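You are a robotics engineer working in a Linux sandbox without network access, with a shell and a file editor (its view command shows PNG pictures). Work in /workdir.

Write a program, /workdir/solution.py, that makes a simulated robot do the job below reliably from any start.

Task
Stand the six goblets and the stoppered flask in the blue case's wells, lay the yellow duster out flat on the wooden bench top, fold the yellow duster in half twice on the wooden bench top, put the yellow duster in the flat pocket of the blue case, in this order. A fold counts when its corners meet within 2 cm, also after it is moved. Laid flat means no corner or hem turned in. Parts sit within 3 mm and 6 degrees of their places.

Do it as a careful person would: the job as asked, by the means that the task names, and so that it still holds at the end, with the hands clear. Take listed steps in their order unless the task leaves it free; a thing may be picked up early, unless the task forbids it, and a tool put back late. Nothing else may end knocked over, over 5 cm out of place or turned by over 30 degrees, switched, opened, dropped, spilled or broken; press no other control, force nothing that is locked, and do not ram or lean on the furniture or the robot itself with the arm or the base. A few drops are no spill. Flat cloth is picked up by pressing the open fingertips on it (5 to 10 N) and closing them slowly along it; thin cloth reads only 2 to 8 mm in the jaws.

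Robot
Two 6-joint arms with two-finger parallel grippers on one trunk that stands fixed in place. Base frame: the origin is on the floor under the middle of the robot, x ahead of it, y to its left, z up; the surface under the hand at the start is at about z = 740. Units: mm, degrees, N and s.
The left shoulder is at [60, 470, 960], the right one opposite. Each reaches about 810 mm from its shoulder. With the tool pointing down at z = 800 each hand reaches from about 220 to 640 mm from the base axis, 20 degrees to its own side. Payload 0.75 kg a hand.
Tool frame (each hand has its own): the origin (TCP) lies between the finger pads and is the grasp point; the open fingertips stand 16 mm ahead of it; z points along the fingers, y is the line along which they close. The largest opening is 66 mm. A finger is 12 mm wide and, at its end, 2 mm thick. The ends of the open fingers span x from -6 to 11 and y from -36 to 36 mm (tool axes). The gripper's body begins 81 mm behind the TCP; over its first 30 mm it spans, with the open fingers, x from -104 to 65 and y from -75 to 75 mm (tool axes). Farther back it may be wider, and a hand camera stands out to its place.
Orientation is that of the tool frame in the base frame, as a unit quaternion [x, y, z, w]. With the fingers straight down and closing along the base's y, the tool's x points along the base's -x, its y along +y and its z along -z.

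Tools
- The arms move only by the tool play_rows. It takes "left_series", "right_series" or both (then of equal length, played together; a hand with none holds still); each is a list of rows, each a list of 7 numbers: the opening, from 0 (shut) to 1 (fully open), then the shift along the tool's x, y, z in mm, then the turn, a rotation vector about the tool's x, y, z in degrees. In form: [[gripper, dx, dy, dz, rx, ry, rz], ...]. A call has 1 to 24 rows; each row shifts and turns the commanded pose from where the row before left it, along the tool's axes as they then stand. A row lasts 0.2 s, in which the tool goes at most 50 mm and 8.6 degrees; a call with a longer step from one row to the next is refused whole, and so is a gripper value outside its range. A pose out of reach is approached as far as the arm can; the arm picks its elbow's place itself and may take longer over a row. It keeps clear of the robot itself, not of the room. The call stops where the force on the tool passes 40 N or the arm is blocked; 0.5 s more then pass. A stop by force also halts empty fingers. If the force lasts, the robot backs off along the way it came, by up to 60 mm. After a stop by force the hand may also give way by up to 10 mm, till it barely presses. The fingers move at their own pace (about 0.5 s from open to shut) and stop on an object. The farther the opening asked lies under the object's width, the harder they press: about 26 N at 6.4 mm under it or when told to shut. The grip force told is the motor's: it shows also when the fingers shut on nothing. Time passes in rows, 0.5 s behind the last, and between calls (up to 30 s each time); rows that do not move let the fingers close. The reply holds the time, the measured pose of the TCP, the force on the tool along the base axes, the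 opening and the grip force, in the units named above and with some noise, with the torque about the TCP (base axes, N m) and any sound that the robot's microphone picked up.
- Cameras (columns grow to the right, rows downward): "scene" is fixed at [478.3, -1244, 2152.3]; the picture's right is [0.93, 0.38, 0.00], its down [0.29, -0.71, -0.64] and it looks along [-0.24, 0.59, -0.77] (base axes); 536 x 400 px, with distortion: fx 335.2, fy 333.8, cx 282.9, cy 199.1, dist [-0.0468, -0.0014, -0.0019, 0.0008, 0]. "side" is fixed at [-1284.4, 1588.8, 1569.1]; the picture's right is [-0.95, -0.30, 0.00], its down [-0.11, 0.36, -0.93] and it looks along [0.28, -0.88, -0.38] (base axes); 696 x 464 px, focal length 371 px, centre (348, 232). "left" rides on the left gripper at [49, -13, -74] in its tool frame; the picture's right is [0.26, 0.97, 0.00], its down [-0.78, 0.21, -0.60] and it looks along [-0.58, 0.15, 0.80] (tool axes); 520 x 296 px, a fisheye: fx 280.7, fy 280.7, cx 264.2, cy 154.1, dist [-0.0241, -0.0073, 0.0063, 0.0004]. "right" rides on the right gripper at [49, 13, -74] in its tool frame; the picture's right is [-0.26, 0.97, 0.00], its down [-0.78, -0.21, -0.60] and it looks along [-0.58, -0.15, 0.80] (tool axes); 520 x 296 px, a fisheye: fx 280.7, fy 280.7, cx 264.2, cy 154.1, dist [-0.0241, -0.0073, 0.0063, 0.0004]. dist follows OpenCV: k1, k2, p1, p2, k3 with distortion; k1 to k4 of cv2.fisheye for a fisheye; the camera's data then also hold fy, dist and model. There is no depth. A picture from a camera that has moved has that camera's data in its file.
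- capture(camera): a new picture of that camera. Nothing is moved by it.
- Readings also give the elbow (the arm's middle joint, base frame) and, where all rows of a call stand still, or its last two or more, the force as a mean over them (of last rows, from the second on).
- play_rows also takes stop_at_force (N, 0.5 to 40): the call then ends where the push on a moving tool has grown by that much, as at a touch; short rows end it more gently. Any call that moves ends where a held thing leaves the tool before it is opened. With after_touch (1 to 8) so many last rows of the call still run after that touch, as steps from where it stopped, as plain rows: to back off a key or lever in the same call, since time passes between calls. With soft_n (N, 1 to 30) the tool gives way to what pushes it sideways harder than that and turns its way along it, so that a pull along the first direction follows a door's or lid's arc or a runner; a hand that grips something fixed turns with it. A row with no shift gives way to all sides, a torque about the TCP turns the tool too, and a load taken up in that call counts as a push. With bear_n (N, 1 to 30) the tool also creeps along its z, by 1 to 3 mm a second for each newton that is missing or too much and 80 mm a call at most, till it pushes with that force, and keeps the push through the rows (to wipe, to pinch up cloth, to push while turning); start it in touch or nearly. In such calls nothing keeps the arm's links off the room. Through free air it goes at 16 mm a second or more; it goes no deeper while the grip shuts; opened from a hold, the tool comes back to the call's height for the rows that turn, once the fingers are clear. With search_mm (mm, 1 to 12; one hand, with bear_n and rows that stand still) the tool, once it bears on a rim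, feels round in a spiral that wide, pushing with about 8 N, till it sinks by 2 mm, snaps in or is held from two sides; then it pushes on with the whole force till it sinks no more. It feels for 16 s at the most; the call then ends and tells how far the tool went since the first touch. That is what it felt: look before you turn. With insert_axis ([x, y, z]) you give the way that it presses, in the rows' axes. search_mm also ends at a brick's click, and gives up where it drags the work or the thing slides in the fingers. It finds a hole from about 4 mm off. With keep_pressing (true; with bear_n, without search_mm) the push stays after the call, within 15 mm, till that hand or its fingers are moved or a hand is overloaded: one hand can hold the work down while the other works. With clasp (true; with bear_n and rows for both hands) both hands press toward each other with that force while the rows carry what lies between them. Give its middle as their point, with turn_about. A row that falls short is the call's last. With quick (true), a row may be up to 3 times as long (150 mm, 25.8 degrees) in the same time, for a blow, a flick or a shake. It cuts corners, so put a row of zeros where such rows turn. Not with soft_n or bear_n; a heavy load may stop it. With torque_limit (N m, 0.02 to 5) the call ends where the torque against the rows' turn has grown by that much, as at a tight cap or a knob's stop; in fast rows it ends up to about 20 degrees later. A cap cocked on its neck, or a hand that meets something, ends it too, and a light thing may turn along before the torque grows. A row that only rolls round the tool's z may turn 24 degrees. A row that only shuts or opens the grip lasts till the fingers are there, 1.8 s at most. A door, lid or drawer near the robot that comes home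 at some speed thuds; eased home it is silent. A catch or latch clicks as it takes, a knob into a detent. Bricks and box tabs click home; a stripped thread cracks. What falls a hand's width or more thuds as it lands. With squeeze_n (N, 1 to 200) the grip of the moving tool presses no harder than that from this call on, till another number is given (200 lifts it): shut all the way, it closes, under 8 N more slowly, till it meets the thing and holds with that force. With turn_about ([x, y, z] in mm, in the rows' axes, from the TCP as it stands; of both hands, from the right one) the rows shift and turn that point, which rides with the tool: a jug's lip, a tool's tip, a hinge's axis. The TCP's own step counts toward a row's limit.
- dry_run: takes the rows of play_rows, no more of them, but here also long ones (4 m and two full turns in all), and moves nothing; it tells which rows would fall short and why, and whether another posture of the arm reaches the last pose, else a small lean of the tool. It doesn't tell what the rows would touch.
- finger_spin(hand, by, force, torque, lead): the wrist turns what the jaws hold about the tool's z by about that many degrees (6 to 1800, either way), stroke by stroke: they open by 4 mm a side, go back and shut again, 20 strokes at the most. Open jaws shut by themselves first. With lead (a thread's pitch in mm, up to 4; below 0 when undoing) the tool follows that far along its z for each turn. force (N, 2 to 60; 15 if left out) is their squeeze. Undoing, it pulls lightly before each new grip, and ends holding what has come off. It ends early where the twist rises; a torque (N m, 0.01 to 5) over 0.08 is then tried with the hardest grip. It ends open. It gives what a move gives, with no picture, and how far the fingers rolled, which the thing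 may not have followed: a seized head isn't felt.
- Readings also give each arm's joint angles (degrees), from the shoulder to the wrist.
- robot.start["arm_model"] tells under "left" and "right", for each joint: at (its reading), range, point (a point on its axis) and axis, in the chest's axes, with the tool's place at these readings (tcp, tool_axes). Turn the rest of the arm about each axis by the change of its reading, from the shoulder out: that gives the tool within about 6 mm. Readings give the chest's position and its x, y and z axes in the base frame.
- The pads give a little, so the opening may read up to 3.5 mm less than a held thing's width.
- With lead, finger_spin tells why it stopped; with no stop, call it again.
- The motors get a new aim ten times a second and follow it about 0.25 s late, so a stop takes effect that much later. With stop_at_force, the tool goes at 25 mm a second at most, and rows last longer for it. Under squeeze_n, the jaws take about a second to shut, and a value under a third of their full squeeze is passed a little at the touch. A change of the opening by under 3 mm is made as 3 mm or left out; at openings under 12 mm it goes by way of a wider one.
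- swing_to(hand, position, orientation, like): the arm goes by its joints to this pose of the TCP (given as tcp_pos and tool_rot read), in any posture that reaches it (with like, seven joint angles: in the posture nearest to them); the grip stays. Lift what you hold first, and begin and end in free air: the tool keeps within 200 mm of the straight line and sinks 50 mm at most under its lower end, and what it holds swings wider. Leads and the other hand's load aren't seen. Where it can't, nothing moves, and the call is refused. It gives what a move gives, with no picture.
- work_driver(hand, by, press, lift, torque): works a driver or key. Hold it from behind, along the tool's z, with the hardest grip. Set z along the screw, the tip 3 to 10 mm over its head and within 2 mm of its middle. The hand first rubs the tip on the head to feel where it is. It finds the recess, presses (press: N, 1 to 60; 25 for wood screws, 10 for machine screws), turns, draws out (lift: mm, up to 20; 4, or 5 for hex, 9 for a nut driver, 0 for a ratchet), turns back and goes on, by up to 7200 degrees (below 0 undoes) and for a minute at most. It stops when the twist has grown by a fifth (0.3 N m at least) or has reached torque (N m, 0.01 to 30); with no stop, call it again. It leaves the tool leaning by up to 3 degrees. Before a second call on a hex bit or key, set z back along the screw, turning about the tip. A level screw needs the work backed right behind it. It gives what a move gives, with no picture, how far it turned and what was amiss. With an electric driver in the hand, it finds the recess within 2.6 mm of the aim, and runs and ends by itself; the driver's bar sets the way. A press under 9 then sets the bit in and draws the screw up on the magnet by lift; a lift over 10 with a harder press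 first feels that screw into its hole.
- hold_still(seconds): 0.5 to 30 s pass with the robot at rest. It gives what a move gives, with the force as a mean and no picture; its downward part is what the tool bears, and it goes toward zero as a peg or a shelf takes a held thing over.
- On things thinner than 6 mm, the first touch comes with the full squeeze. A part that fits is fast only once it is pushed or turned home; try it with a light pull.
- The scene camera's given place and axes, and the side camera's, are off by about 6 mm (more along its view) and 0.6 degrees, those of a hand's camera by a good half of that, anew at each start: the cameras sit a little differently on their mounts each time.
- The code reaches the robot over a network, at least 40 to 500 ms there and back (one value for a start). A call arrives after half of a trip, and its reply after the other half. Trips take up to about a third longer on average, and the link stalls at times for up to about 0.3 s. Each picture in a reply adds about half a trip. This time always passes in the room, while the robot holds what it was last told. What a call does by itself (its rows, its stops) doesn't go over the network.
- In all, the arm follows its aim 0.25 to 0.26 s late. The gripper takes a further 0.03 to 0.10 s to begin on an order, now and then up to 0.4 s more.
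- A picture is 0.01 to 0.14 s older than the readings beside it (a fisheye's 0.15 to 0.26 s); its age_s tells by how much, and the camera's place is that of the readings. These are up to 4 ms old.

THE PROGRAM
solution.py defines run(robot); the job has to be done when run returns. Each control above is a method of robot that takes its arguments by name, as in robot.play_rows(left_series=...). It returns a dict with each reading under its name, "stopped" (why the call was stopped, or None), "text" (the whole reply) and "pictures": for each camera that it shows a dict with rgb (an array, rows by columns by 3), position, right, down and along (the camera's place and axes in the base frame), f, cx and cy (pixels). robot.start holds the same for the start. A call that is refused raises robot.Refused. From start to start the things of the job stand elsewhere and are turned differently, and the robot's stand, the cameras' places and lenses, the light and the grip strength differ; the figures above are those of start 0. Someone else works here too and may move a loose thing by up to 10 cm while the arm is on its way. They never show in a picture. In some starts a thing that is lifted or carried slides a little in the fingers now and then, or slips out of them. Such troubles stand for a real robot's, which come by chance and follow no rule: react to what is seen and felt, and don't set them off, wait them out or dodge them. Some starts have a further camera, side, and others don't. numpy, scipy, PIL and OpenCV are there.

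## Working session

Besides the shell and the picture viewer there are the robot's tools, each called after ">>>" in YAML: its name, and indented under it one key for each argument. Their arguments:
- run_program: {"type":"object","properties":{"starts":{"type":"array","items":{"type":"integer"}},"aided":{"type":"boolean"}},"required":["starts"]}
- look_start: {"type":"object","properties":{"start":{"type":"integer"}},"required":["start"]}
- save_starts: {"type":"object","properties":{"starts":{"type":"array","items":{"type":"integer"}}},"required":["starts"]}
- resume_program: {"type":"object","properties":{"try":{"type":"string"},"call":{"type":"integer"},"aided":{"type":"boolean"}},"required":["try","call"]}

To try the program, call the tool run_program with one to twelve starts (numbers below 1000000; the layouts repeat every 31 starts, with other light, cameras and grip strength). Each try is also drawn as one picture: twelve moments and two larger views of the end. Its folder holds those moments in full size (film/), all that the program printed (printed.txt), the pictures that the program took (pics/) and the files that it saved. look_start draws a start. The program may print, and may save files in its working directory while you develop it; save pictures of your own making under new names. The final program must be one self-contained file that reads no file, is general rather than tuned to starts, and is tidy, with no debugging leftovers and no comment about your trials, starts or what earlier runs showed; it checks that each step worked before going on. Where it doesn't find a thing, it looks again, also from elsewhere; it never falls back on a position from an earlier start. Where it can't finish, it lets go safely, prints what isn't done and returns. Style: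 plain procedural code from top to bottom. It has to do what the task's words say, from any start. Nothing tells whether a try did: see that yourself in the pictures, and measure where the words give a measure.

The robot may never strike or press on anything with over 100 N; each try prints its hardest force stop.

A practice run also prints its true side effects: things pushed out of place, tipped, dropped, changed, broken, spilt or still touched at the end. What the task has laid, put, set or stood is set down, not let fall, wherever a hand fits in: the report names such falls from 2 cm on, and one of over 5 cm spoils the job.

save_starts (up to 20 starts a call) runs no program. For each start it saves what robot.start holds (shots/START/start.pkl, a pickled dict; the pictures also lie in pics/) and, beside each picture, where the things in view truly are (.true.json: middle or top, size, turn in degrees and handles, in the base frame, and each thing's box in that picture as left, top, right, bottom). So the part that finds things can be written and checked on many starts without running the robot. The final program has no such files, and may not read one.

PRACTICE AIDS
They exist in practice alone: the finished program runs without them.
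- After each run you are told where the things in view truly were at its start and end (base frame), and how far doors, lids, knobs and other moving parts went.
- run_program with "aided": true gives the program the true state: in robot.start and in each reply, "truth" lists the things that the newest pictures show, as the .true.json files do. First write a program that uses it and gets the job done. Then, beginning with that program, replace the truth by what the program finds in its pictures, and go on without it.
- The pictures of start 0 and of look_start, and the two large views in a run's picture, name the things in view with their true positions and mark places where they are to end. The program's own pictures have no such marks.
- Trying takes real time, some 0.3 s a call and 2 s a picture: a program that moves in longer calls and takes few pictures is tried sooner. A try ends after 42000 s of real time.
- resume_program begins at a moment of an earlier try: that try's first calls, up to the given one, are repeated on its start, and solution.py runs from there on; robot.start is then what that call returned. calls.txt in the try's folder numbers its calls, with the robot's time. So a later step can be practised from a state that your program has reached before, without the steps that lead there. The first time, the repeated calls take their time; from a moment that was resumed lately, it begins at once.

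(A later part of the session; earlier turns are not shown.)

```bash
cd /workdir && cat src/a_core.py
```

```text
import cv2
import numpy as np
from scipy.ndimage import gaussian_filter1d, maximum_filter1d
from scipy.optimize import least_squares
from scipy.spatial.transform import Rotation

# Lengths are in mm and angles in degrees. Heights count from the bench top = BENCH.
BENCH, BOARD, POCKET, INSERT, RIM = 740.0, 752.0, 756.0, 778.5, 782.0
BENCH_EDGE = 240.0               # x of the bench's near edge
SIDE = {"left": 1, "right": -1}
OTHER = {"left": "right", "right": "left"}
FULL = 66.0                      # largest opening
TIP = 16.0                       # fingertips ahead of the TCP
UP = np.array([0.0, 0.0, 1.0])

ARM = {"left": {}, "right": {}}  # what is known of each arm
WORLD = {}                       # the robot, the case's pose, the things found


class GiveUp(Exception):
    """The job cannot go on."""


# ---------------------------------------------------------------- poses

def turn(axis, angle):
    """Rotation about the x (0), y (1) or z (2) axis."""
    c, s = np.cos(np.radians(angle)), np.sin(np.radians(angle))
    i, j = (axis + 1) % 3, (axis + 2) % 3
    R = np.eye(3)
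    R[i, i], R[j, j], R[i, j], R[j, i] = c, c, -s, s
    return R


def spin(vector):
    return cv2.Rodrigues(np.radians(np.asarray(vector, float)))[0]


def spin_of(R):
    return Rotation.from_matrix(R).as_rotvec(degrees=True)


def pose(position, R=None):
    T = np.eye(4)
    T[:3, 3] = position
    if R is not None:
        T[:3, :3] = R
    return T


def inverse(T):
    return pose(-T[:3, :3].T @ T[:3, 3], T[:3, :3].T)


def carry(T, points):
    return np.asarray(points, float) @ T[:3, :3].T + T[:3, 3]


def shifted(T, shift):
    return pose(T[:3, 3] + shift, T[:3, :3])


def nudged(T, x):
    """T shifted by x[:3] and turned about its own origin by x[3:], in world axes."""
    return pose(T[:3, 3] + x[:3], spin(x[3:6]) @ T[:3, :3])


def gap(A, B):
    """The nudge that takes B to A."""
    return np.r_[A[:3, 3] - B[:3, 3], spin_of(A[:3, :3] @ B[:3, :3].T)]


def unit(v):
    v = np.asarray(v, float)
    return v / (np.linalg.norm(v, axis=-1, keepdims=True) + 1e-12)


def length(v):
    return float(np.linalg.norm(v))


def heading(v):
    return float(np.degrees(np.arctan2(v[1], v[0])))


def toward(angle):
    return turn(2, angle)[:, 0]


def wrapped(angle):
    return (angle + 180.0) % 360.0 - 180.0


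def aimed(yaw, tilt=0.0):
    """Fingers down, tilted forward by tilt; the camera looks toward yaw."""
    return turn(2, yaw) @ turn(1, 180.0 - tilt)


# ---------------------------------------------------------------- arm model

LINKS = np.array([[0, 0, 0], [60, 0, 299.85], [0, 0, 300], [0, 0, 0], [0, 0, 0], [0, 0, 199.8]])
JOINT_AXES = (2, 1, 1, 2, 1, 2)
JOINT_LOW = np.array([-170, -95, 32, -165, -98, -168])
JOINT_HIGH = np.array([170, 66, 172, 165, 121, 168])
# Unknown errors of an arm: base (6), joint zeros (6), sag (4), camera mount (6), and their spread.
ERROR_SPREAD = np.array([7, 7, 4, .5, .5, .5, 1.2, 1, 1, 2.5, 2.5, 2.5, .06, .15, .5, .5,
                         2, 2, 2, .35, .35, .35])


def shoulder(hand):
    return np.array([60.0, 470.0 * SIDE[hand], 960.0])


def bearing(hand, point):
    return heading(np.asarray(point)[:2] - shoulder(hand)[:2])


def chain(hand, q):
    """Tool pose, joint places and joint axes at joint angles q."""
    p, R, places, axes = shoulder(hand), np.eye(3), [], []
    for k, link, angle in zip(JOINT_AXES, LINKS, q):
        sign = -SIDE[hand] if k == 2 else 1
        places.append(p)
        axes.append(sign * R[:, k])
        R = R @ turn(k, sign * angle)
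        p = p + R @ link
    return pose(p, R), np.array(places), np.array(axes)


def joints_for(hand, T, near):
    """Joint angles for pose T, elbow up and nearest to `near`; None beyond the arm's length."""
    s = -SIDE[hand]
    w = T[:3, 3] - LINKS[5, 2] * T[:3, 2] - shoulder(hand)
    upper, fore, d = length(LINKS[1]), LINKS[2, 2], length(w)
    if not 60 < d < upper + fore:
        return None
    crank = np.degrees(np.arctan2(LINKS[1, 0], LINKS[1, 2]))
    bend = np.degrees(np.arccos((d * d - upper ** 2 - fore ** 2) / (2 * upper * fore)))
    rise = np.degrees(np.arccos((d * d + upper ** 2 - fore ** 2) / (2 * upper * d)))
    q1 = np.degrees(np.arctan2(np.hypot(w[0], w[1]), w[2])) - rise - crank
    q2 = bend + crank
    M = (turn(2, heading(w)) @ turn(1, q1 + q2)).T @ T[:3, :3]
    pitch = np.degrees(np.arccos(np.clip(M[2, 2], -1, 1)))
    a, c = heading(M[:2, 2]), heading([-M[2, 0], M[2, 1]])
    both = [np.array([s * heading(w), q1, q2, s * wrapped(a + f), p, s * wrapped(c + f)])
            for f, p in ((0, pitch), (180, -pitch))]
    return min(both, key=lambda q: abs(q[3] - near[3]) + abs(q[4] - near[4]))


def gravity_load(hand, q):
    """Rough torque of the arm's own weight on each joint, N m."""
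    T, places, axes = chain(hand, q)
    masses = (((places[1] + places[2]) / 2, 0.8, 2), ((places[2] + places[4]) / 2, 0.9, 4),
              (places[4] + 70 * T[:3, 2], 0.9, 6))
    load = np.zeros(6)
    for centre, kg, n in masses:
        arm = centre - places[:n]
        load[:n] += 0.00981 * kg * (axes[:n, 1] * arm[:, 0] - axes[:n, 0] * arm[:, 1])
    return load


def joint_errors(hand, q, errors):
    return errors[6:12] + np.r_[0, errors[12:16], 0] * gravity_load(hand, q)


def base_error(hand, errors):
    R = spin(errors[3:6])
    return pose(shoulder(hand) + errors[:3] - R @ shoulder(hand), R)


def true_tool(hand, q):
    errors = ARM[hand]["errors"]
    return base_error(hand, errors) @ chain(hand, q + joint_errors(hand, q, errors))[0]


def true_joints(hand, T, near):
    """Motor angles that truly bring the tool to T; None if it is out of the arm's range."""
    errors = ARM[hand]["errors"]
    real = joints_for(hand, inverse(base_error(hand, errors)) @ T, near)
    if real is None:
        return None
    q = real - joint_errors(hand, real - errors[6:12], errors)
    return q if np.all((q > JOINT_LOW) & (q < JOINT_HIGH)) else None


def reachable(hand, T):
    """Whether the arm reaches T with its wrist bent the usual way."""
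    q = true_joints(hand, T, np.array([0, 0, 0, 0, 90, 0]))
    return q is not None and q[4] > 12 and abs(q[3]) < 125


def raised(hand, T, height):
    """T lifted by `height`, and leaning away from the shoulder as far as the reach needs."""
    axis = toward(bearing(hand, T[:3, 3]) - 90)
    for lean in range(0, 90, 2):
        higher = nudged(T, np.r_[0, 0, height, lean * axis])
        if reachable(hand, higher):
            return higher
    return T


def mount(hand):
    """The camera's pose in the tool frame."""
    return nudged(ARM[hand]["mount"], ARM[hand]["errors"][16:])


def tool(hand):
    return true_tool(hand, ARM[hand]["q"])


def camera_model(hand, q):
    """The camera's pose at q, and how it changes with each of the arm's errors."""
    errors = ARM[hand]["errors"]
    B = base_error(hand, errors)
    T, places, axes = chain(hand, q + joint_errors(hand, q, errors))
    T, places, axes = B @ T, carry(B, places), axes @ B[:3, :3].T
    C = T @ mount(hand)
    J = np.zeros((6, 22))
    J[:3, :3] = np.eye(3)
    J[:, 3:6] = np.vstack([np.radians(np.cross(np.eye(3), C[:3, 3] - shoulder(hand))).T, np.eye(3)])
    J[:, 6:12] = np.vstack([np.radians(np.cross(axes, C[:3, 3] - places)).T, axes.T])
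    J[:, 12:16] = J[:, 7:11] * gravity_load(hand, q)[1:5]
    J[:3, 16:19] = J[3:, 19:] = T[:3, :3]
    return C, J


def fit_errors(hand):
    """Fit the arm's errors to all camera poses measured so far."""
    arm = ARM[hand]
    for _ in range(3 if len(arm["sightings"]) < 8 else 1):
        H, b = arm["prior"].copy(), arm["prior"] @ (arm["prior_mean"] - arm["errors"])
        for q, seen, weight in arm["sightings"]:
            C, J = camera_model(hand, q)
            miss = gap(seen, C)
            trust = 1.0 if len(arm["sightings"]) < 6 else 1 / (1 + miss @ weight @ miss / 30)
            H += trust * J.T @ weight @ J
            b += trust * J.T @ weight @ miss
        arm["doubt"] = np.linalg.inv(H)
        arm["errors"] = arm["errors"] + arm["doubt"] @ b


# ---------------------------------------------------------------- moving

def read_pose(reply, hand):
    return pose(reply[hand + "_tcp_pos"], Rotation.from_quat(reply[hand + "_tool_rot"]).as_matrix())


def take_readings(reply):
    for hand, arm in ARM.items():
        told = np.array(reply[hand + "_joint angles"])[[0, 1, 3, 4, 5, 6]]
        q = joints_for(hand, read_pose(reply, hand), told)
        arm["q"] = q if q is not None and np.abs(q - told).max() < 1.0 else told
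        arm["width"] = reply[hand + "_grip_width"]
        arm["force"] = np.array(reply.get(hand + "_mean force", reply[hand + "_contact_force"]))
    return reply


def wake_up(robot):
    WORLD.clear()
    WORLD["robot"] = robot
    take_readings(robot.start)
    for hand, arm in ARM.items():
        s = SIDE[hand]
        arm.update(errors=np.zeros(22), prior_mean=np.zeros(22), prior=np.diag(ERROR_SPREAD ** -2.0),
                   doubt=np.diag(ERROR_SPREAD ** 2), sightings=[], grip=FULL, anchored=False,
                   command=read_pose(robot.start, hand),
                   lag=np.array([[0.15, -0.02, -0.15, 0.15, 0.15, 0.15],
                                 [-0.15, -0.22, -1.0, -0.15, -0.15, -0.15]]))
        arm["mount"] = inverse(arm["command"]) @ told_camera(robot.start["pictures"][hand])


def lag_scale(hand, q):
    """The shoulder's friction grows with its load."""
    return np.array([1, max(gravity_load(hand, q)[1], 2.0), 1, 1, 1, 1])


def rows_between(A, B, grip):
    step = inverse(A) @ B
    rotation = spin_of(step[:3, :3])
    n = int(max(1, np.ceil(length(step[:3, 3]) / 49), np.ceil(length(rotation) / 8.5)))
    part = spin(rotation / n)
    shifts = [np.linalg.matrix_power(part.T, k) @ step[:3, 3] / n for k in range(n)]
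    return [[grip / FULL, *map(float, s), *map(float, rotation / n)] for s in shifts]


def still_rows(hand, n):
    return [[ARM[hand]["grip"] / FULL, 0, 0, 0, 0, 0, 0] for _ in range(n)]


def line(A, B, speed=30.0, n=None):
    """Poses from A (left out) to B, at most `speed` mm apart."""
    d = gap(B, A)
    n = n or int(max(1, np.ceil(length(d[:3]) / speed), np.ceil(length(d[3:]) / min(7.0, speed / 3))))
    return [nudged(A, d * k / n) for k in range(1, n + 1)]


def joint_path(hand, poses, q=None):
    """Motor angles along a path of true poses; None if the arm cannot follow it."""
    q, path = ARM[hand]["q"] if q is None else q, []
    for T in poses:
        new = true_joints(hand, T, q)
        if new is None or np.abs(new - q).max() > 60:
            return None
        q = new
        path.append(q)
    return path


def commands_for(hand, path):
    """Commanded poses that lead the joints along a path, each ahead by its friction."""
    arm = ARM[hand]
    at = arm["q"].copy()
    aim = joints_for(hand, arm["command"], at)
    aim = at.copy() if aim is None else aim
    commands, travel = [], np.zeros(6)
    for q in path:
        step = q - at
        moves = np.abs(step) > 0.06
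        lag = np.where(step > 0, arm["lag"][0], arm["lag"][1]) * lag_scale(hand, q)
        aim = np.where(moves, q + lag, aim)
        travel = np.where(moves, np.where(step * travel > 0, travel, 0) + step, travel)
        at = np.where(moves, q, at)
        commands.append(chain(hand, aim)[0])
    return commands, aim, travel


def play(series, **options):
    """Play rows for one or both hands. Returns the reason if they were cut short."""
    count = len(next(iter(series.values())))
    for first in range(0, count, 24):
        parts = {hand + "_series": rows[first:first + 24] for hand, rows in series.items()}
        reply = take_readings(WORLD["robot"].play_rows(**parts, **options))
        why = reply["stopped"] or ("out of reach" if "out of reach" in reply["text"] else None)
        if why or "bear_n" in options:
            for hand in series:
                ARM[hand].update(command=chain(hand, ARM[hand]["q"])[0], anchored=False)
        if why:
            dev_print("stopped:", why)  #DEV
            return why
    return None


def follow(paths, rest=0, grips=None, **options):
    """Lead one or both hands along paths of motor angles of equal length."""
    plans = {hand: commands_for(hand, path) for hand, path in paths.items()}
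    series = {hand: [] for hand in paths}
    for k in range(len(next(iter(paths.values())))):
        for hand in paths if grips is not None else ():
            ARM[hand]["grip"] = float(grips[k])
        steps = {hand: rows_between(ARM[hand]["command"], plans[hand][0][k], ARM[hand]["grip"])
                 for hand in paths}
        most = max(len(rows) for rows in steps.values())
        for hand, rows in steps.items():
            series[hand] += rows + still_rows(hand, most - len(rows))
            ARM[hand]["command"] = plans[hand][0][k]
    why = play({hand: rows + still_rows(hand, rest) for hand, rows in series.items()}, **options)
    for hand, (_, aim, travel) in plans.items():
        arm = ARM[hand]
        if arm["anchored"] and not options:
            seen = (aim - arm["q"]) / lag_scale(hand, arm["q"])
            for k, moved in enumerate((travel > 1.5, travel < -1.5)):
                arm["lag"][k] += 0.2 * moved * np.clip(seen - arm["lag"][k], -0.3, 0.3)
    return why


def trace(hand, poses, **options):
    path = joint_path(hand, poses)
    if path is None:
        raise GiveUp("a move of the %s hand is out of its reach" % hand)
    return follow({hand: path}, **options)


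def move(hand, T, speed=30.0, grip=None, **options):
    """Move the tool in a straight line to the true pose T."""
    if grip is not None:
        ARM[hand]["grip"] = float(grip)
    return trace(hand, line(tool(hand), T, speed), **options)


def anchor(hand):
    """In free air: make the commanded pose known again after a call that changed it."""
    arm = ARM[hand]
    if arm["anchored"]:
        return
    T = chain(hand, arm["q"] + arm["lag"].mean(0) * lag_scale(hand, arm["q"]))[0]
    q = arm["q"]
    try:
        take_readings(WORLD["robot"].swing_to(
            hand=hand, position=T[:3, 3].tolist(), orientation=Rotation.from_matrix(T[:3, :3]).as_quat().tolist(),
            like=[float(a) for a in (q[0], q[1], 0, q[2], q[3], q[4], q[5])]))
    except WORLD["robot"].Refused as refusal:
        dev_print("anchor refused", refusal)  #DEV
        return
    arm.update(command=T, anchored=True)


def joint_line(hand, goal, q=None):
    q = ARM[hand]["q"] if q is None else q
    n = int(max(1, np.ceil(np.max(np.abs(goal - q) / [4, 4, 5, 7, 7, 7]))))
    return [q + (goal - q) * k / n for k in range(1, n + 1)]


def go(hand, T, grip=None, **options):
    """Move through free air to T: straight if the arm can, else by its joints."""
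    anchor(hand)
    if grip is not None:
        ARM[hand]["grip"] = float(grip)
    goal = true_joints(hand, T, np.array([0, 0, 0, 0, 90, 0]))
    if goal is None:
        raise GiveUp("a pose of the %s hand is out of its reach" % hand)
    path = joint_path(hand, line(tool(hand), T, 38.0))
    if path is None or np.abs(path[-1] - goal).max() > 1:
        path = joint_line(hand, goal)
    return follow({hand: path}, **options)


def set_grip(hand, width, **options):
    ARM[hand]["grip"] = float(width)
    return play({hand: still_rows(hand, 2)}, **options)
```

```bash
cd /workdir
cat src/c_room.py src/d_cloth_see.py src/e_cloth.py src/f_fold.py
```

```text
# ---------------------------------------------------------------- keeping clear

FINGERTIP = np.array([4.0, 0.0, TIP])


def box_shell(low, high, step=9.0):
    axes = [np.linspace(a, b, int(np.ceil((b - a) / step)) + 1) for a, b in zip(low, high)]
    grid = np.stack(np.meshgrid(*axes, indexing="ij"), -1).reshape(-1, 3)
    return grid[np.any((grid == low) | (grid == high), axis=1)]


def gripper_body(hand):
    """Points on the rail, the camera, the bracket opposite it and the wrist, in the tool frame."""
    camera_y = -13 * SIDE[hand]
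    return np.vstack([box_shell((-36, -76, -100), (26, 76, -76), 12),
                      box_shell((20, camera_y - 13, -98), (65, camera_y + 13, -73)),
                      box_shell((-110, -24, -140), (-36, 24, -92), 13),
                      box_shell((-38, -22, -225), (20, 22, -100), 22)])


BODY = {hand: gripper_body(hand) for hand in SIDE}


def finger_points(width):
    """Points on both fingers at an opening, in the tool frame."""
    points = []
    for back in (0, 4, 8, 13, 19, 26, 34, 43, 53, 64, 76, 90):
        for x in np.linspace(max(-0.44 * back, -31), min(8 + 0.25 * back, 27), 3 if back < 15 else 5):
            for y in (0.06 * back, min(2 + 0.38 * back, 27)):
                points += [(x, s * (width / 2 + y), TIP - back) for s in (-1, 1)]
    return np.array(points)


def box_distance(points, low, high):
    out = np.maximum(np.subtract(low, points), np.subtract(points, high))
    return np.linalg.norm(np.maximum(out, 0), axis=-1) + np.minimum(out.max(-1), 0)


def rod_distance(points, a, b, radius):
    """Distance from a cylinder with the axis from a to b."""
    axis, offset = unit(np.subtract(b, a)), points - np.asarray(a)
    along = offset @ axis
    out = np.stack([np.linalg.norm(offset - along[:, None] * axis, axis=1) - radius,
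                    np.maximum(-along, along - length(np.subtract(b, a)))], 1)
    return np.linalg.norm(np.maximum(out, 0), axis=1) + np.minimum(out.max(1), 0)


def case_distance(points):
    """Distance from the board, the case's walls and its insert."""
    p = carry(inverse(WORLD["case"]), points)
    boxes = [((-165, -293, 700), (165, 107, BOARD)), ((-155, -100, 700), (155, 100, POCKET)),
             ((30, -100, 700), (155, 100, INSERT)), ((-155, -100, 700), (-151, 100, RIM)),
             ((151, -100, 700), (155, 100, RIM)), ((-155, -100, 700), (155, -96, RIM)),
             ((-155, 96, 700), (155, 100, RIM))]
    return np.min([box_distance(p, low, high) for low, high in boxes], axis=0)


def clearance(hand, T, width, rods=None):
    """How far the gripper at T stays from the case and from the things (rods) that stand about."""
    body = carry(T, BODY[hand])
    points = np.vstack([carry(T, finger_points(width)), body])
    low = points[points[:, 2] < 960]
    room = body[:, 2].min() - BENCH
    if len(low):
        room = min([room, case_distance(low).min()]
                   + [rod_distance(low, *rod).min() for rod in (WORLD.get("rods", []) if rods is None else rods)])
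    return float(room)


# ---------------------------------------------------------------- seeing the duster

MAP_ORIGIN = np.array([180.0, -300.0])
MAP_SHAPE = (640, 1060)


def yellowness(view):
    """Over 1 where a pixel shows the duster, about 0 on the bench."""
    r, g, b = np.moveaxis(cv2.GaussianBlur(view["image"], (0, 0), 0.7) + 6, -1, 0)
    hue = np.log(g / b) - 0.9 * np.log(r / g)
    wood = (np.abs(hue - 0.08) < 0.17) & (r > 1.1 * g) & (g > 1.1 * b) & (g > 60) & (r < 255)
    base, redness = (np.median(hue[wood]), np.median((r / g)[wood])) if wood.sum() > 500 else (0.06, 1.22)
    unclipped = np.where(r > 255, np.maximum(r, np.minimum(g, 240) * redness), r)
    score = (np.log(g / b) - 0.9 * np.log(unclipped / g) - base) / 0.2
    score = np.maximum(score, np.where(b < 0.96 * g, (g - 238) / 15, 0))
    return np.where((r > 0.95 * g) & (g > 35), np.minimum(score, 2), 0).astype(np.float32)


def map_points(cells):
    return np.asarray(cells, float) + MAP_ORIGIN


def bench_map(view, z=BENCH + 1):
    """The picture's yellowness on a 1 mm map of the level z; nan where it does not show."""
    x, y = MAP_ORIGIN
    grid = level_grid(x, x + MAP_SHAPE[0], y, y + MAP_SHAPE[1], z, 1.0)
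    pixels = project(view, grid)
    score = np.where(ARM[view["hand"]]["fingers"], np.nan, yellowness(view)).astype(np.float32)
    flat = sample(score, pixels, np.nan)
    eye = view["T"][:3, 3]
    flat[np.hypot(grid[..., 0] - eye[0], grid[..., 1] - eye[1]) > 1.5 * (eye[2] - z)] = np.nan
    return flat


def largest_patch(mask):
    """The largest joined part of a mask, with its holes filled."""
    mask = cv2.morphologyEx(mask.astype(np.uint8), cv2.MORPH_OPEN, disk(1))
    contours, _ = cv2.findContours(mask, cv2.RETR_EXTERNAL, cv2.CHAIN_APPROX_NONE)
    patch = np.zeros(mask.shape, np.uint8)
    if contours:
        cv2.drawContours(patch, [max(contours, key=cv2.contourArea)], -1, 1, -1)
    return patch > 0


def outline_of(patch):
    """Points 1 mm apart round a patch of the map, anticlockwise."""
    contour = max(cv2.findContours(patch.astype(np.uint8), cv2.RETR_EXTERNAL, cv2.CHAIN_APPROX_NONE)[0], key=len)
    points = gaussian_filter1d(map_points(contour[:, 0, ::-1]), 1.0, axis=0, mode="wrap")
    if np.sum(points[:, 0] * np.roll(points[:, 1], -1) - points[:, 1] * np.roll(points[:, 0], -1)) < 0:
        points = points[::-1]
    points = np.vstack([points, points[:1]])
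    run = np.r_[0, np.cumsum(np.linalg.norm(np.diff(points, axis=0), axis=1))]
    return np.stack([np.interp(np.arange(0, run[-1], 1.0), run, column) for column in points.T], 1)


def cross2(a, b):
    return a[..., 0] * b[..., 1] - a[..., 1] * b[..., 0]


def fit_line(points):
    """A point on the line through points, its direction from first to last, and their scatter round it."""
    middle = points.mean(0)
    along = np.linalg.svd(points - middle, full_matrices=False)[2][0]
    along = along * np.sign(along @ (points[-1] - points[0]) + 1e-9)
    return middle, along, float(np.std(cross2(along, points - middle)))


def straight_run(points):
    """How far points go on nearly straight from their first."""
    for n in range(20, len(points), 5):
        middle, along, _ = fit_line(points[:n])
        if np.abs(cross2(along, points[:n] - middle)).max() > 1.6 + 0.015 * n:
            return n - 5
    return len(points)


def find_corners(outline, doubtful):
    """The outline's pointed places, each with its angle, how blunt it is and how far its sides run straight."""
    count, corners = len(outline), []
    before, after = outline - np.roll(outline, 9, 0), np.roll(outline, -9, 0) - outline
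    bend = np.degrees(np.arctan2(cross2(before, after), (before * after).sum(1)))
    for i in np.flatnonzero((bend > 38) & (bend == maximum_filter1d(bend, 17, mode="wrap"))):
        sides = [(i + s * np.arange(4, min(300, count // 2))) % count for s in (1, -1)]
        sides = [side[:np.argmax(np.r_[doubtful[side], True])] for side in sides]
        if doubtful[i] or min(map(len, sides)) < 22:
            continue
        (p, a, rough_a), (q, b, rough_b) = (fit_line(outline[side[:22]]) for side in sides)
        angle = np.degrees(np.arctan2(cross2(a, b), a @ b)) % 360
        if not 25 < angle < 150:
            continue
        at = p + a * cross2(q - p, b) / cross2(a, b)
        corners.append(dict(at=at, tip=outline[i], sides=(a, b), inward=unit(a + b), angle=angle,
                            blunt=np.linalg.norm(outline - at, axis=1).min(), rough=max(rough_a, rough_b),
                            runs=[straight_run(outline[side]) + 4 for side in sides]))
    return corners


def shape_from(flat):
    """The duster as a map shows it, or None."""
    patch = largest_patch(np.nan_to_num(flat) > 1)
    if patch.sum() < 1500:
        return None
    outline = outline_of(patch)
    cells = np.rint(outline - MAP_ORIGIN).astype(int)
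    doubtful = grown(np.isnan(flat) & ~patch, 3)[cells[:, 0], cells[:, 1]]
    return dict(patch=patch, outline=outline, doubtful=doubtful, area=float(patch.sum()),
                middle=map_points(np.argwhere(patch).mean(0)), corners=find_corners(outline, doubtful))


def frame_of(shape):
    """The four-sided figure that fits the duster's outline: its corners, anticlockwise from the near right."""
    points = shape["outline"][~shape["doubtful"] & (shape["outline"][:, 0] > BENCH_EDGE + 6)]
    corners = cv2.boxPoints(cv2.minAreaRect(shape["outline"].astype(np.float32))).astype(float)
    corners = corners[np.argsort([(heading(c - corners.mean(0)) + 180) % 360 for c in corners])]
    for reach in (22, 10, 5):
        lines = []
        for a, b in zip(corners, np.roll(corners, -1, 0)):
            along = (points - a) @ (b - a) / length(b - a) ** 2
            near = points[(along > 0.1) & (along < 0.9) & (np.abs(cross2(unit(b - a), points - a)) < reach)]
            lines.append(fit_line(near)[:2] if len(near) > 0.3 * length(b - a) else (a, unit(b - a)))
        corners = np.array([p + u * cross2(q - p, v) / cross2(u, v) for (p, u), (q, v) in zip(lines[-1:] + lines, lines)])
    return corners


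def steep_view(hand, spot, distance, turned=0.0):
    """A reachable pose that shows a spot of the bench as much from above as the arm can."""
    target = [spot[0], spot[1], BENCH]
    for tilt in range(-20, 41, 5):
        for swing in (0, -30, 30, -60, 60, -90):
            T = viewing_pose(hand, target, bearing(hand, target) + turned + SIDE[hand] * swing, tilt, distance)
            if reachable(hand, T) and length((T[:3, 3] - shoulder(hand))[:2]) > 215:
                return T
    return None


def survey(spot):
    """Map the duster with the left camera, looking again wherever its outline is hidden."""
    flat, shape = np.full(MAP_SHAPE, np.nan, np.float32), None
    for _ in range(5):
        T = steep_view("left", spot, 400)
        if T is None:
            break
        go("left", T, grip=FULL, rest=2)
        new = bench_map(snap("left"))
        flat = np.where(np.isnan(flat), new, flat)
        shape = shape_from(flat)
        if shape is None or shape["doubtful"].sum() < 6:
            break
        hidden = shape["outline"][shape["doubtful"]]
        far = hidden[np.argmax(np.linalg.norm(hidden - spot[:2], axis=1))]
        spot = hidden[np.linalg.norm(hidden - far, axis=1) < 120].mean(0)
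    dev_shape(shape, flat)  #DEV
    return shape


# ---------------------------------------------------------------- handling the duster

PINCH_OPENING = 36.0
PINCH_INSET = 28.0               # from a corner, along its diagonal


def tip_of(hand):
    return carry(tool(hand), FINGERTIP)


def yaw_of(hand):
    return heading(tool(hand)[:2, 1]) - 90


def nearest_yaw(hand, spot, pleat):
    """Of the two yaws that make a pleat along `pleat`, the one that twists the wrist less."""
    ahead = bearing(hand, spot)
    return ahead + wrapped(2 * (pleat - ahead)) / 2


def tips_at(hand, spot, height, yaw, tilt=0.0):
    """The pose with the fingertips `height` over a spot of the bench, tilted as far as the reach needs."""
    tip = np.array([spot[0], spot[1], BENCH + height])
    for t in np.arange(tilt, 91, 2.0):
        R = aimed(yaw, t)
        T = pose(tip - R @ FINGERTIP, R)
        if reachable(hand, T) and reachable(hand, shifted(T, 8 * toward(bearing(hand, tip)))):
            return T
    return None


def leaning(hand, spot, height, yaw, least=0.0):
    """As tips_at, but leaning away from the shoulder whatever the yaw."""
    tip = np.array([spot[0], spot[1], BENCH + height])
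    ahead = bearing(hand, tip)
    for lean in np.arange(least, 91, 2.0):
        R = aimed(ahead, lean) @ turn(2, ahead - yaw)
        T = pose(tip - R @ FINGERTIP, R)
        if reachable(hand, T) and reachable(hand, shifted(T, 8 * toward(ahead))):
            return T
    return None


def together(goals, speed=25.0, n=None, **options):
    """Move the hands at once, each in a straight line to its pose."""
    if any(T is None for T in goals.values()):
        raise GiveUp("the duster is out of reach")
    n = n or max(len(line(tool(hand), T, speed)) for hand, T in goals.items())
    paths = {}
    for hand, T in goals.items():
        q, paths[hand] = ARM[hand]["q"], joint_path(hand, line(tool(hand), T, n=n))
        if paths[hand] is None:
            paths[hand] = list(np.linspace(q, true_joints(hand, T, q), n + 1)[1:])
    return follow(paths, **options)


def board_side():
    """How far to the left the board reaches."""
    return float(carry(WORLD["case"], [[-165, 107, 0], [165, 107, 0]])[:, 1].max())


def holds_cloth(hand):
    return ARM[hand]["grip"] == 0 and ARM[hand]["width"] > 0.7


def pinch_pose(hand, spot, yaw):
    """The pose for a pinch, if the arm reaches it and keeps clear there."""
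    T = tips_at(hand, spot, 4, yaw)
    if T is None or T[2, 2] > -0.7 or clearance(hand, shifted(T, -4 * UP), PINCH_OPENING) < 7:
        return None
    return T


def pinch(hand, T, opening=PINCH_OPENING, force=6):
    """Press the fingertips on the cloth, close them along it and lift a little."""
    if length(tool(hand)[:2, 3] - T[:2, 3]) > 60:
        go(hand, raised(hand, T, np.clip(tool(hand)[2, 3] - T[2, 3], 60, 170)), grip=opening)
    go(hand, raised(hand, T, 40), grip=opening)
    move(hand, T, speed=14)
    press = dict(bear_n=force, insert_axis=(T[:3, :3].T @ -UP).tolist())
    play({hand: still_rows(hand, 6)}, **press)
    dev_print("pinch", hand, carry(T, FINGERTIP).round(), "yaw", round(yaw_of(hand)), "tilt", round(np.degrees(np.arccos(-T[2, 2]))), "down", gap(tool(hand), T).round(1), ARM[hand]["force"])  #DEV
    for _ in range(3):
        widths = np.r_[np.arange(ARM[hand]["width"] - 4, 0, -4), 0, 0, 0]
        if not play({hand: [[w / FULL, 0.05 * (-1) ** k, 0, 0, 0, 0, 0] for k, w in enumerate(widths)]}, **press):
            break
    ARM[hand]["grip"] = 0.0
    dev_print(" shut", gap(tool(hand), T).round(1), "width", ARM[hand]["width"])  #DEV
    move(hand, raised(hand, T, 14), speed=12)
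    anchor(hand)
    return holds_cloth(hand)


def let_go(hands, rise=70.0):
    for hand in hands:
        ARM[hand]["grip"] = 24.0
    play({hand: still_rows(hand, 2) for hand in hands})
    together({hand: raised(hand, tool(hand), rise) for hand in hands}, speed=18)


def smooth_out(shifts, level=BENCH):
    """Let go by pressing the pleats down and opening the fingers, each hand moving by its shift."""
    down = {hand: shifted(tool(hand), (level - 2 - tip_of(hand)[2]) * UP) for hand in shifts}
    together(down, n=2, rest=1)
    dev_print("pressed", [(tip_of(h).round(1), ARM[h]["force"]) for h in shifts])  #DEV
    follow({hand: joint_path(hand, line(T, shifted(T, [*shifts[hand], 0]), n=10)) for hand, T in down.items()},
           grips=np.linspace(8, PINCH_OPENING + 4, 10), rest=2)
    dev_print("spread", [(tip_of(h).round(1), ARM[h]["force"], ARM[h]["width"]) for h in shifts])  #DEV
    together({hand: raised(hand, tool(hand), 70) for hand in shifts}, speed=18)


def drag(spot, shift, swivel=0.0, opening=56.0):
    """Press the left fingertips on the cloth and draw it along the bench, turning it by `swivel`."""
    yaw = nearest_yaw("left", spot, heading(shift) - swivel / 2)
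    T, end = pinch_pose("left", spot, yaw), pinch_pose("left", spot + shift, yaw + swivel)
    if T is None or end is None:
        return False
    go("left", raised("left", T, 45), grip=opening)
    move("left", T, speed=14)
    trace("left", [T] * 5 + line(T, end, n=int(min(length(shift) / 8 + 1, 17))), rest=1,
          bear_n=3, insert_axis=(T[:3, :3].T @ -UP).tolist())
    dev_print("drag", np.round(spot), np.round(shift), round(swivel), "miss", gap(tool("left"), end).round(1), ARM["left"]["force"])  #DEV
    move("left", raised("left", tool("left"), 45), speed=16)
    anchor("left")
    return True


def slide(frame, shift, swivel):
    """Shift and turn the flat duster, pulling it where it follows by itself."""
    middle, way = frame.mean(0), unit(shift)
    aside = np.clip(107 ** 2 * np.radians(swivel) / max(length(shift), 1), -85, 85) * np.array([way[1], -way[0]])
    for ahead in (75, 55, 35, 15):
        arm = ahead * way + aside
        moved = shift + turn(2, swivel)[:2, :2] @ arm - arm
        if (middle + arm + moved)[0] > BENCH_EDGE + 35 and drag(middle + arm, moved, swivel):
            return


def pinch_spot(shape, corner, yaw):
    """The place nearest to a corner where both fingertips stand on the cloth."""
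    depth = cv2.distanceTransform(shape["patch"].astype(np.uint8), cv2.DIST_L2, 5)
    spots = level_grid(-45, 46, -45, 46, 0, 1.0)[..., :2].reshape(-1, 2) + corner["tip"]
    pads = [turn(2, yaw)[:2, :2] @ (x, y * (PINCH_OPENING / 2 + 1)) for x in (-4, 4) for y in (-1, 0, 1)]
    margin = np.min([sample(depth, (spots + pad - MAP_ORIGIN)[:, ::-1]) for pad in pads], axis=0)
    cost = np.linalg.norm(spots - corner["tip"], axis=1) + 4 * np.maximum(6 - margin, 0)
    return spots[cost.argmin()] if margin[cost.argmin()] > 2 else corner["tip"] + 20 * corner["inward"]


def cornerness(corner):
    """From 0 to 1: how much a pointed place looks like one of the cloth's own corners, lying flat."""
    sides = np.minimum(corner["runs"], 130) / 130
    return float(np.exp(-((corner["angle"] - 90) / 28) ** 2 - (corner["blunt"] / 7) ** 2 - (corner["rough"] / 2) ** 2)
                 * (0.3 + 0.45 * sides.min() + 0.25 * sides.max()))


def hem_between(shape, a, b):
    """How far the outline strays from the straight line between two corners, the better way round."""
    outline = shape["outline"]
    i, j = sorted(int(np.linalg.norm(outline - c["tip"], axis=1).argmin()) for c in (a, b))
    off = np.abs(cross2(unit(b["tip"] - a["tip"]), outline - a["tip"]))
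    return min(off[i:j + 1].mean(), np.r_[off[j:], off[:i + 1]].mean())


def plan_pinch(hand, shape, corner, pleat=None, turned=0.0):
    """A pinch near a corner, with its pleat along `pleat` if possible; after it the wrist can turn by `turned`."""
    ahead, plans = bearing(hand, corner["tip"]), []
    pleat = heading(corner["inward"]) if pleat is None else pleat
    for flip in (0, 180):
        for off in (0, -15, 15, -30, 30, -50, 50, -75, 75):
            yaw = ahead + wrapped(pleat + flip + off - ahead)
            bend = max(abs(yaw - ahead), abs(yaw + turned - bearing(hand, (350, 300))))
            if bend < (60 if hand == "right" else 140):
                plans.append((abs(off) + 0.1 * bend, yaw))
    for _, yaw in sorted(plans):
        T = pinch_pose(hand, pinch_spot(shape, corner, yaw), yaw)
        if T is not None:
            return T
    return None


def best_pair(shape):
    """Two pointed places that are likely the ends of one hem: one for the right hand, one for the left."""
    corners = [c for c in shape["corners"] if plan_pinch("left", shape, c) is not None]
    best = (-np.inf, None, None)
    for a in corners:
        near = plan_pinch("right", shape, a) is not None
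        ease = 0.25 if near else 0.2 - length(a["tip"] - shoulder("right")[:2]) / 3000
        for b in corners:
            apart = length(a["tip"] - b["tip"])
            if apart > 90:
                score = (cornerness(a) + cornerness(b) + ease + min(apart, 240) / 200 - max(apart - 275, 0) / 40
                         - min(hem_between(shape, a, b), 30) / 40)
                best = max(best, (score, a, b), key=lambda entry: entry[0])
    return best[1:]


def hand_over(shape, corner):
    """Drag a corner with the left hand to where the right hand can pinch it."""
    goal = np.array([305.0, board_side() + 65])
    if not pinch("left", plan_pinch("left", shape, corner)):
        return let_go(["left"])
    spot, yaw = tip_of("left")[:2], yaw_of("left")
    if length(spot - goal) > 110:
        ahead = bearing("left", goal)
        yaw = ahead + np.clip(wrapped(yaw - ahead) + wrapped(heading(spot - goal) - heading(corner["inward"])), -130, 130)
    together({"left": tips_at("left", goal + 25 * unit(spot - goal), 22, yaw)}, speed=22)
    together({"left": tips_at("left", goal, 5, yaw)}, speed=12)
    let_go(["left"])


def held_line(x, height, span, yaws):
    y = board_side() + np.interp(x, (300, 550), (55, 42))
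    ahead, slack = bearing("right", (x, y)), np.interp(x, (330, 500), (28, 3))
    return {"right": tips_at("right", (x, y), height, np.clip(yaws["right"], ahead - slack, ahead + slack)),
            "left": tips_at("left", (x, y + span), height, yaws["left"])}


def stretch():
    """Draw the left hand outward till the cloth between the hands is taut; returns the span."""
    for _ in range(3):
        before = tip_of("left")
        outward = unit((before - tip_of("right")) * [1, 1, 0])
        play({"left": still_rows("left", 16)}, bear_n=2, insert_axis=(tool("left")[:3, :3].T @ outward).tolist())
        dev_print("stretch", (tip_of("left") - before).round(1), "span", round(length(tip_of("left") - tip_of("right"))), [(ARM[h]["width"], ARM[h]["force"]) for h in ARM])  #DEV
        if length(tip_of("left") - before) < 25:
            break
    span = length(tip_of("left") - tip_of("right"))
    move("left", shifted(tool("left"), -12 * outward))
    anchor("left")
    return span


def take_both(shape, a, b):
    """Pinch one corner with each hand; returns the hands' yaws for a hem held across, or None."""
    turned = wrapped(90 - heading(b["tip"] - a["tip"]))
    poses = {"right": plan_pinch("right", shape, a, 90 - turned), "left": plan_pinch("left", shape, b, 90 - turned, turned)}
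    if any(T is None for T in poses.values()):
        return None
    park("left")
    for hand, T in poses.items():
        if not pinch(hand, T):
            let_go([h for h in ARM if ARM[h]["grip"] == 0])
            return None
    return {"right": np.clip(yaw_of("right") + turned, 45, 95), "left": yaw_of("left") + turned}


def hang(yaws):
    """Lift the duster clear of the bench with both hands and draw it taut; returns the span."""
    span = length(tip_of("left") - tip_of("right"))
    together(held_line(340, 200, span, yaws))
    together(held_line(340, 330, span, yaws))
    return stretch() - 6


def sweep(stations, span, yaws, speed=20.0):
    """Lead the held hem through stations (x, height) in one smooth move."""
    paths = {hand: [] for hand in ARM}
    poses = {hand: tool(hand) for hand in ARM}
    for x, height in stations:
        goals = held_line(x, height, span, yaws)
        if any(T is None for T in goals.values()):
            raise GiveUp("the duster is out of reach")
        n = max(len(line(poses[hand], T, speed)) for hand, T in goals.items())
        for hand, T in goals.items():
            q = paths[hand][-1] if paths[hand] else ARM[hand]["q"]
            paths[hand] += (joint_path(hand, line(poses[hand], T, n=n), q)
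                            or list(np.linspace(q, true_joints(hand, T, q), n + 1)[1:]))
        poses = goals
    return follow(paths)


# How far the hands are ahead of the lower hem, and how high, while hanging cloth comes to lie on the bench.
LAYING = np.array([(0, 258), (37, 226), (86, 188), (158, 122), (218, 58), (242, 21), (258, 5)])


def open_out(shape, a, b, longer=0.0):
    """Lift the duster by two pointed places and lay it down so that its lower hem lies near."""
    yaws = take_both(shape, a, b)
    if yaws is None:
        return
    span = hang(yaws)
    dev_scene(); dev_report("hanging")  #DEV
    sweep([(262, 335)] + [(262 + ahead, height + longer) for ahead, height in LAYING[:4]] + [(425, 70), (410, 28)], span, yaws)
    let_go(list(ARM))


def lay_flat(shape, a, b):
    """Lift the duster by its two near corners and draw it down flat toward the robot."""
    yaws = take_both(shape, a, b)
    if yaws is None:
        return
    span = hang(yaws)
    start = next(x for x in range(580, 400, -4) if all(held_line(x, h, span, yaws)["right"] is not None for h in (300, 258)))
    dev_print("start", start)  #DEV
    sweep([(start, 300)], span, yaws)
    play({hand: still_rows(hand, 4) for hand in ARM})
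    WORLD["held"] = span, yaws; dev_mark("hung")  #DEV
    sweep([(start - ahead, height) for ahead, height in LAYING], span, yaws)
    dev_mark("laid"); dev_scene(); snap("left"); snap("right"); dev_report("laid")  #DEV
    smooth_out({"left": (-22, 5), "right": (-22, -5)})


# ---------------------------------------------------------------- folding

HALF_LAYING = np.array([(0, 134), (24, 112), (60, 84), (104, 46), (130, 16), (144, 6)])


def fold_line(frame):
    """The middles of the right and the left hem."""
    return (frame[0] + frame[1]) / 2, (frame[2] + frame[3]) / 2


def right_pinch(spot, along):
    for off in (0, -8, 8, -16, 16):
        T = pinch_pose("right", spot, along + off)
        if T is not None:
            return T
    return None


def place_for_folding():
    """Where the middle of the right hem is to lie, and the fold's heading, for the right hand to pinch it."""
    for x in range(410, 290, -10):
        along = np.interp(x, (320, 390), (68, 88))
        for y in board_side() + np.array([55, 62, 70]):
            spots = np.array([x, y]) + [(0, 0), (5, 0), (0, 4), (0, -4)]
            if all(right_pinch(spot, along) is not None for spot in spots):
                return spots[0] - 12 * toward(along)[:2], along
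    raise GiveUp("the right hand cannot reach the duster beside the case")


def slide_for_folding(frame):
    right, left = fold_line(frame)
    goal, along = place_for_folding()
    dev_print("goal", goal.round(), along)  #DEV
    slide(frame, goal + length(left - right) / 2 * toward(along)[:2] - frame.mean(0), along - heading(left - right))


def first_fold(frame):
    """Pinch the middles of the two side hems, lift till both halves hang together and lay them down."""
    right, left = fold_line(frame)
    across = unit(left - right)
    poses = {"right": right_pinch(right + 12 * across, heading(across)),
             "left": pinch_pose("left", left - 12 * across, heading(across) - 180)}
    if any(T is None for T in poses.values()):
        return False
    park("left")
    for hand, T in poses.items():
        if not pinch(hand, T):
            let_go([h for h in ARM if ARM[h]["grip"] == 0])
            return False
    dev_mark("pinched"); dev_scene(); dev_report("pinched")  #DEV
    span, yaws = length(tip_of("left") - tip_of("right")), {"right": 90, "left": -90}
    together({hand: raised(hand, tool(hand), 150) for hand in ARM}, speed=14)
    dev_scene(); dev_report("hanging")  #DEV
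    sweep([(440, 165)], span, yaws)
    play({hand: still_rows(hand, 3) for hand in ARM})
    dev_mark("fold1up"); dev_scene(); dev_report("hanging")  #DEV
    sweep([(440 - ahead, height) for ahead, height in HALF_LAYING], span, yaws, speed=14)
    dev_scene(); dev_report("laid")  #DEV
    let_go(list(ARM))
    return True


def lay_down(start, way, yaw, level=BENCH, stations=None):
    """Lay what hangs from the left hand on a level, its lower end at `start`, drawing it along `way`."""
    poses = [tips_at("left", start + ahead * way, height + level - BENCH, yaw) for ahead, height in
             [(0, 170)] + list(HALF_LAYING if stations is None else stations)]
    move("left", poses[0], speed=16, rest=4)
    dev_scene(); dev_report("hanging")  #DEV
    trace("left", [T for a, b in zip(poses, poses[1:]) for T in line(a, b, 14)])
    dev_scene(); dev_report("laid")  #DEV
    let_go(["left"])


def second_fold(frame):
    """Pinch the strip in its middle, lift it till both ends hang together and lay it down."""
    middle, along = frame.mean(0), unit(frame[2] + frame[3] - frame[0] - frame[1])
    yaw = nearest_yaw("left", middle, heading(along) - 90)
    if not pinch("left", pinch_pose("left", middle, yaw)):
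        return let_go(["left"])
    dev_scene(); dev_report("pinched")  #DEV
    move("left", raised("left", tool("left"), 150), speed=14)
    dev_mark("fold2up"); dev_scene(); dev_report("hanging")  #DEV
    lay_down(np.array([400.0, board_side() + 120]), np.array([0.0, 1.0]), 0)
```

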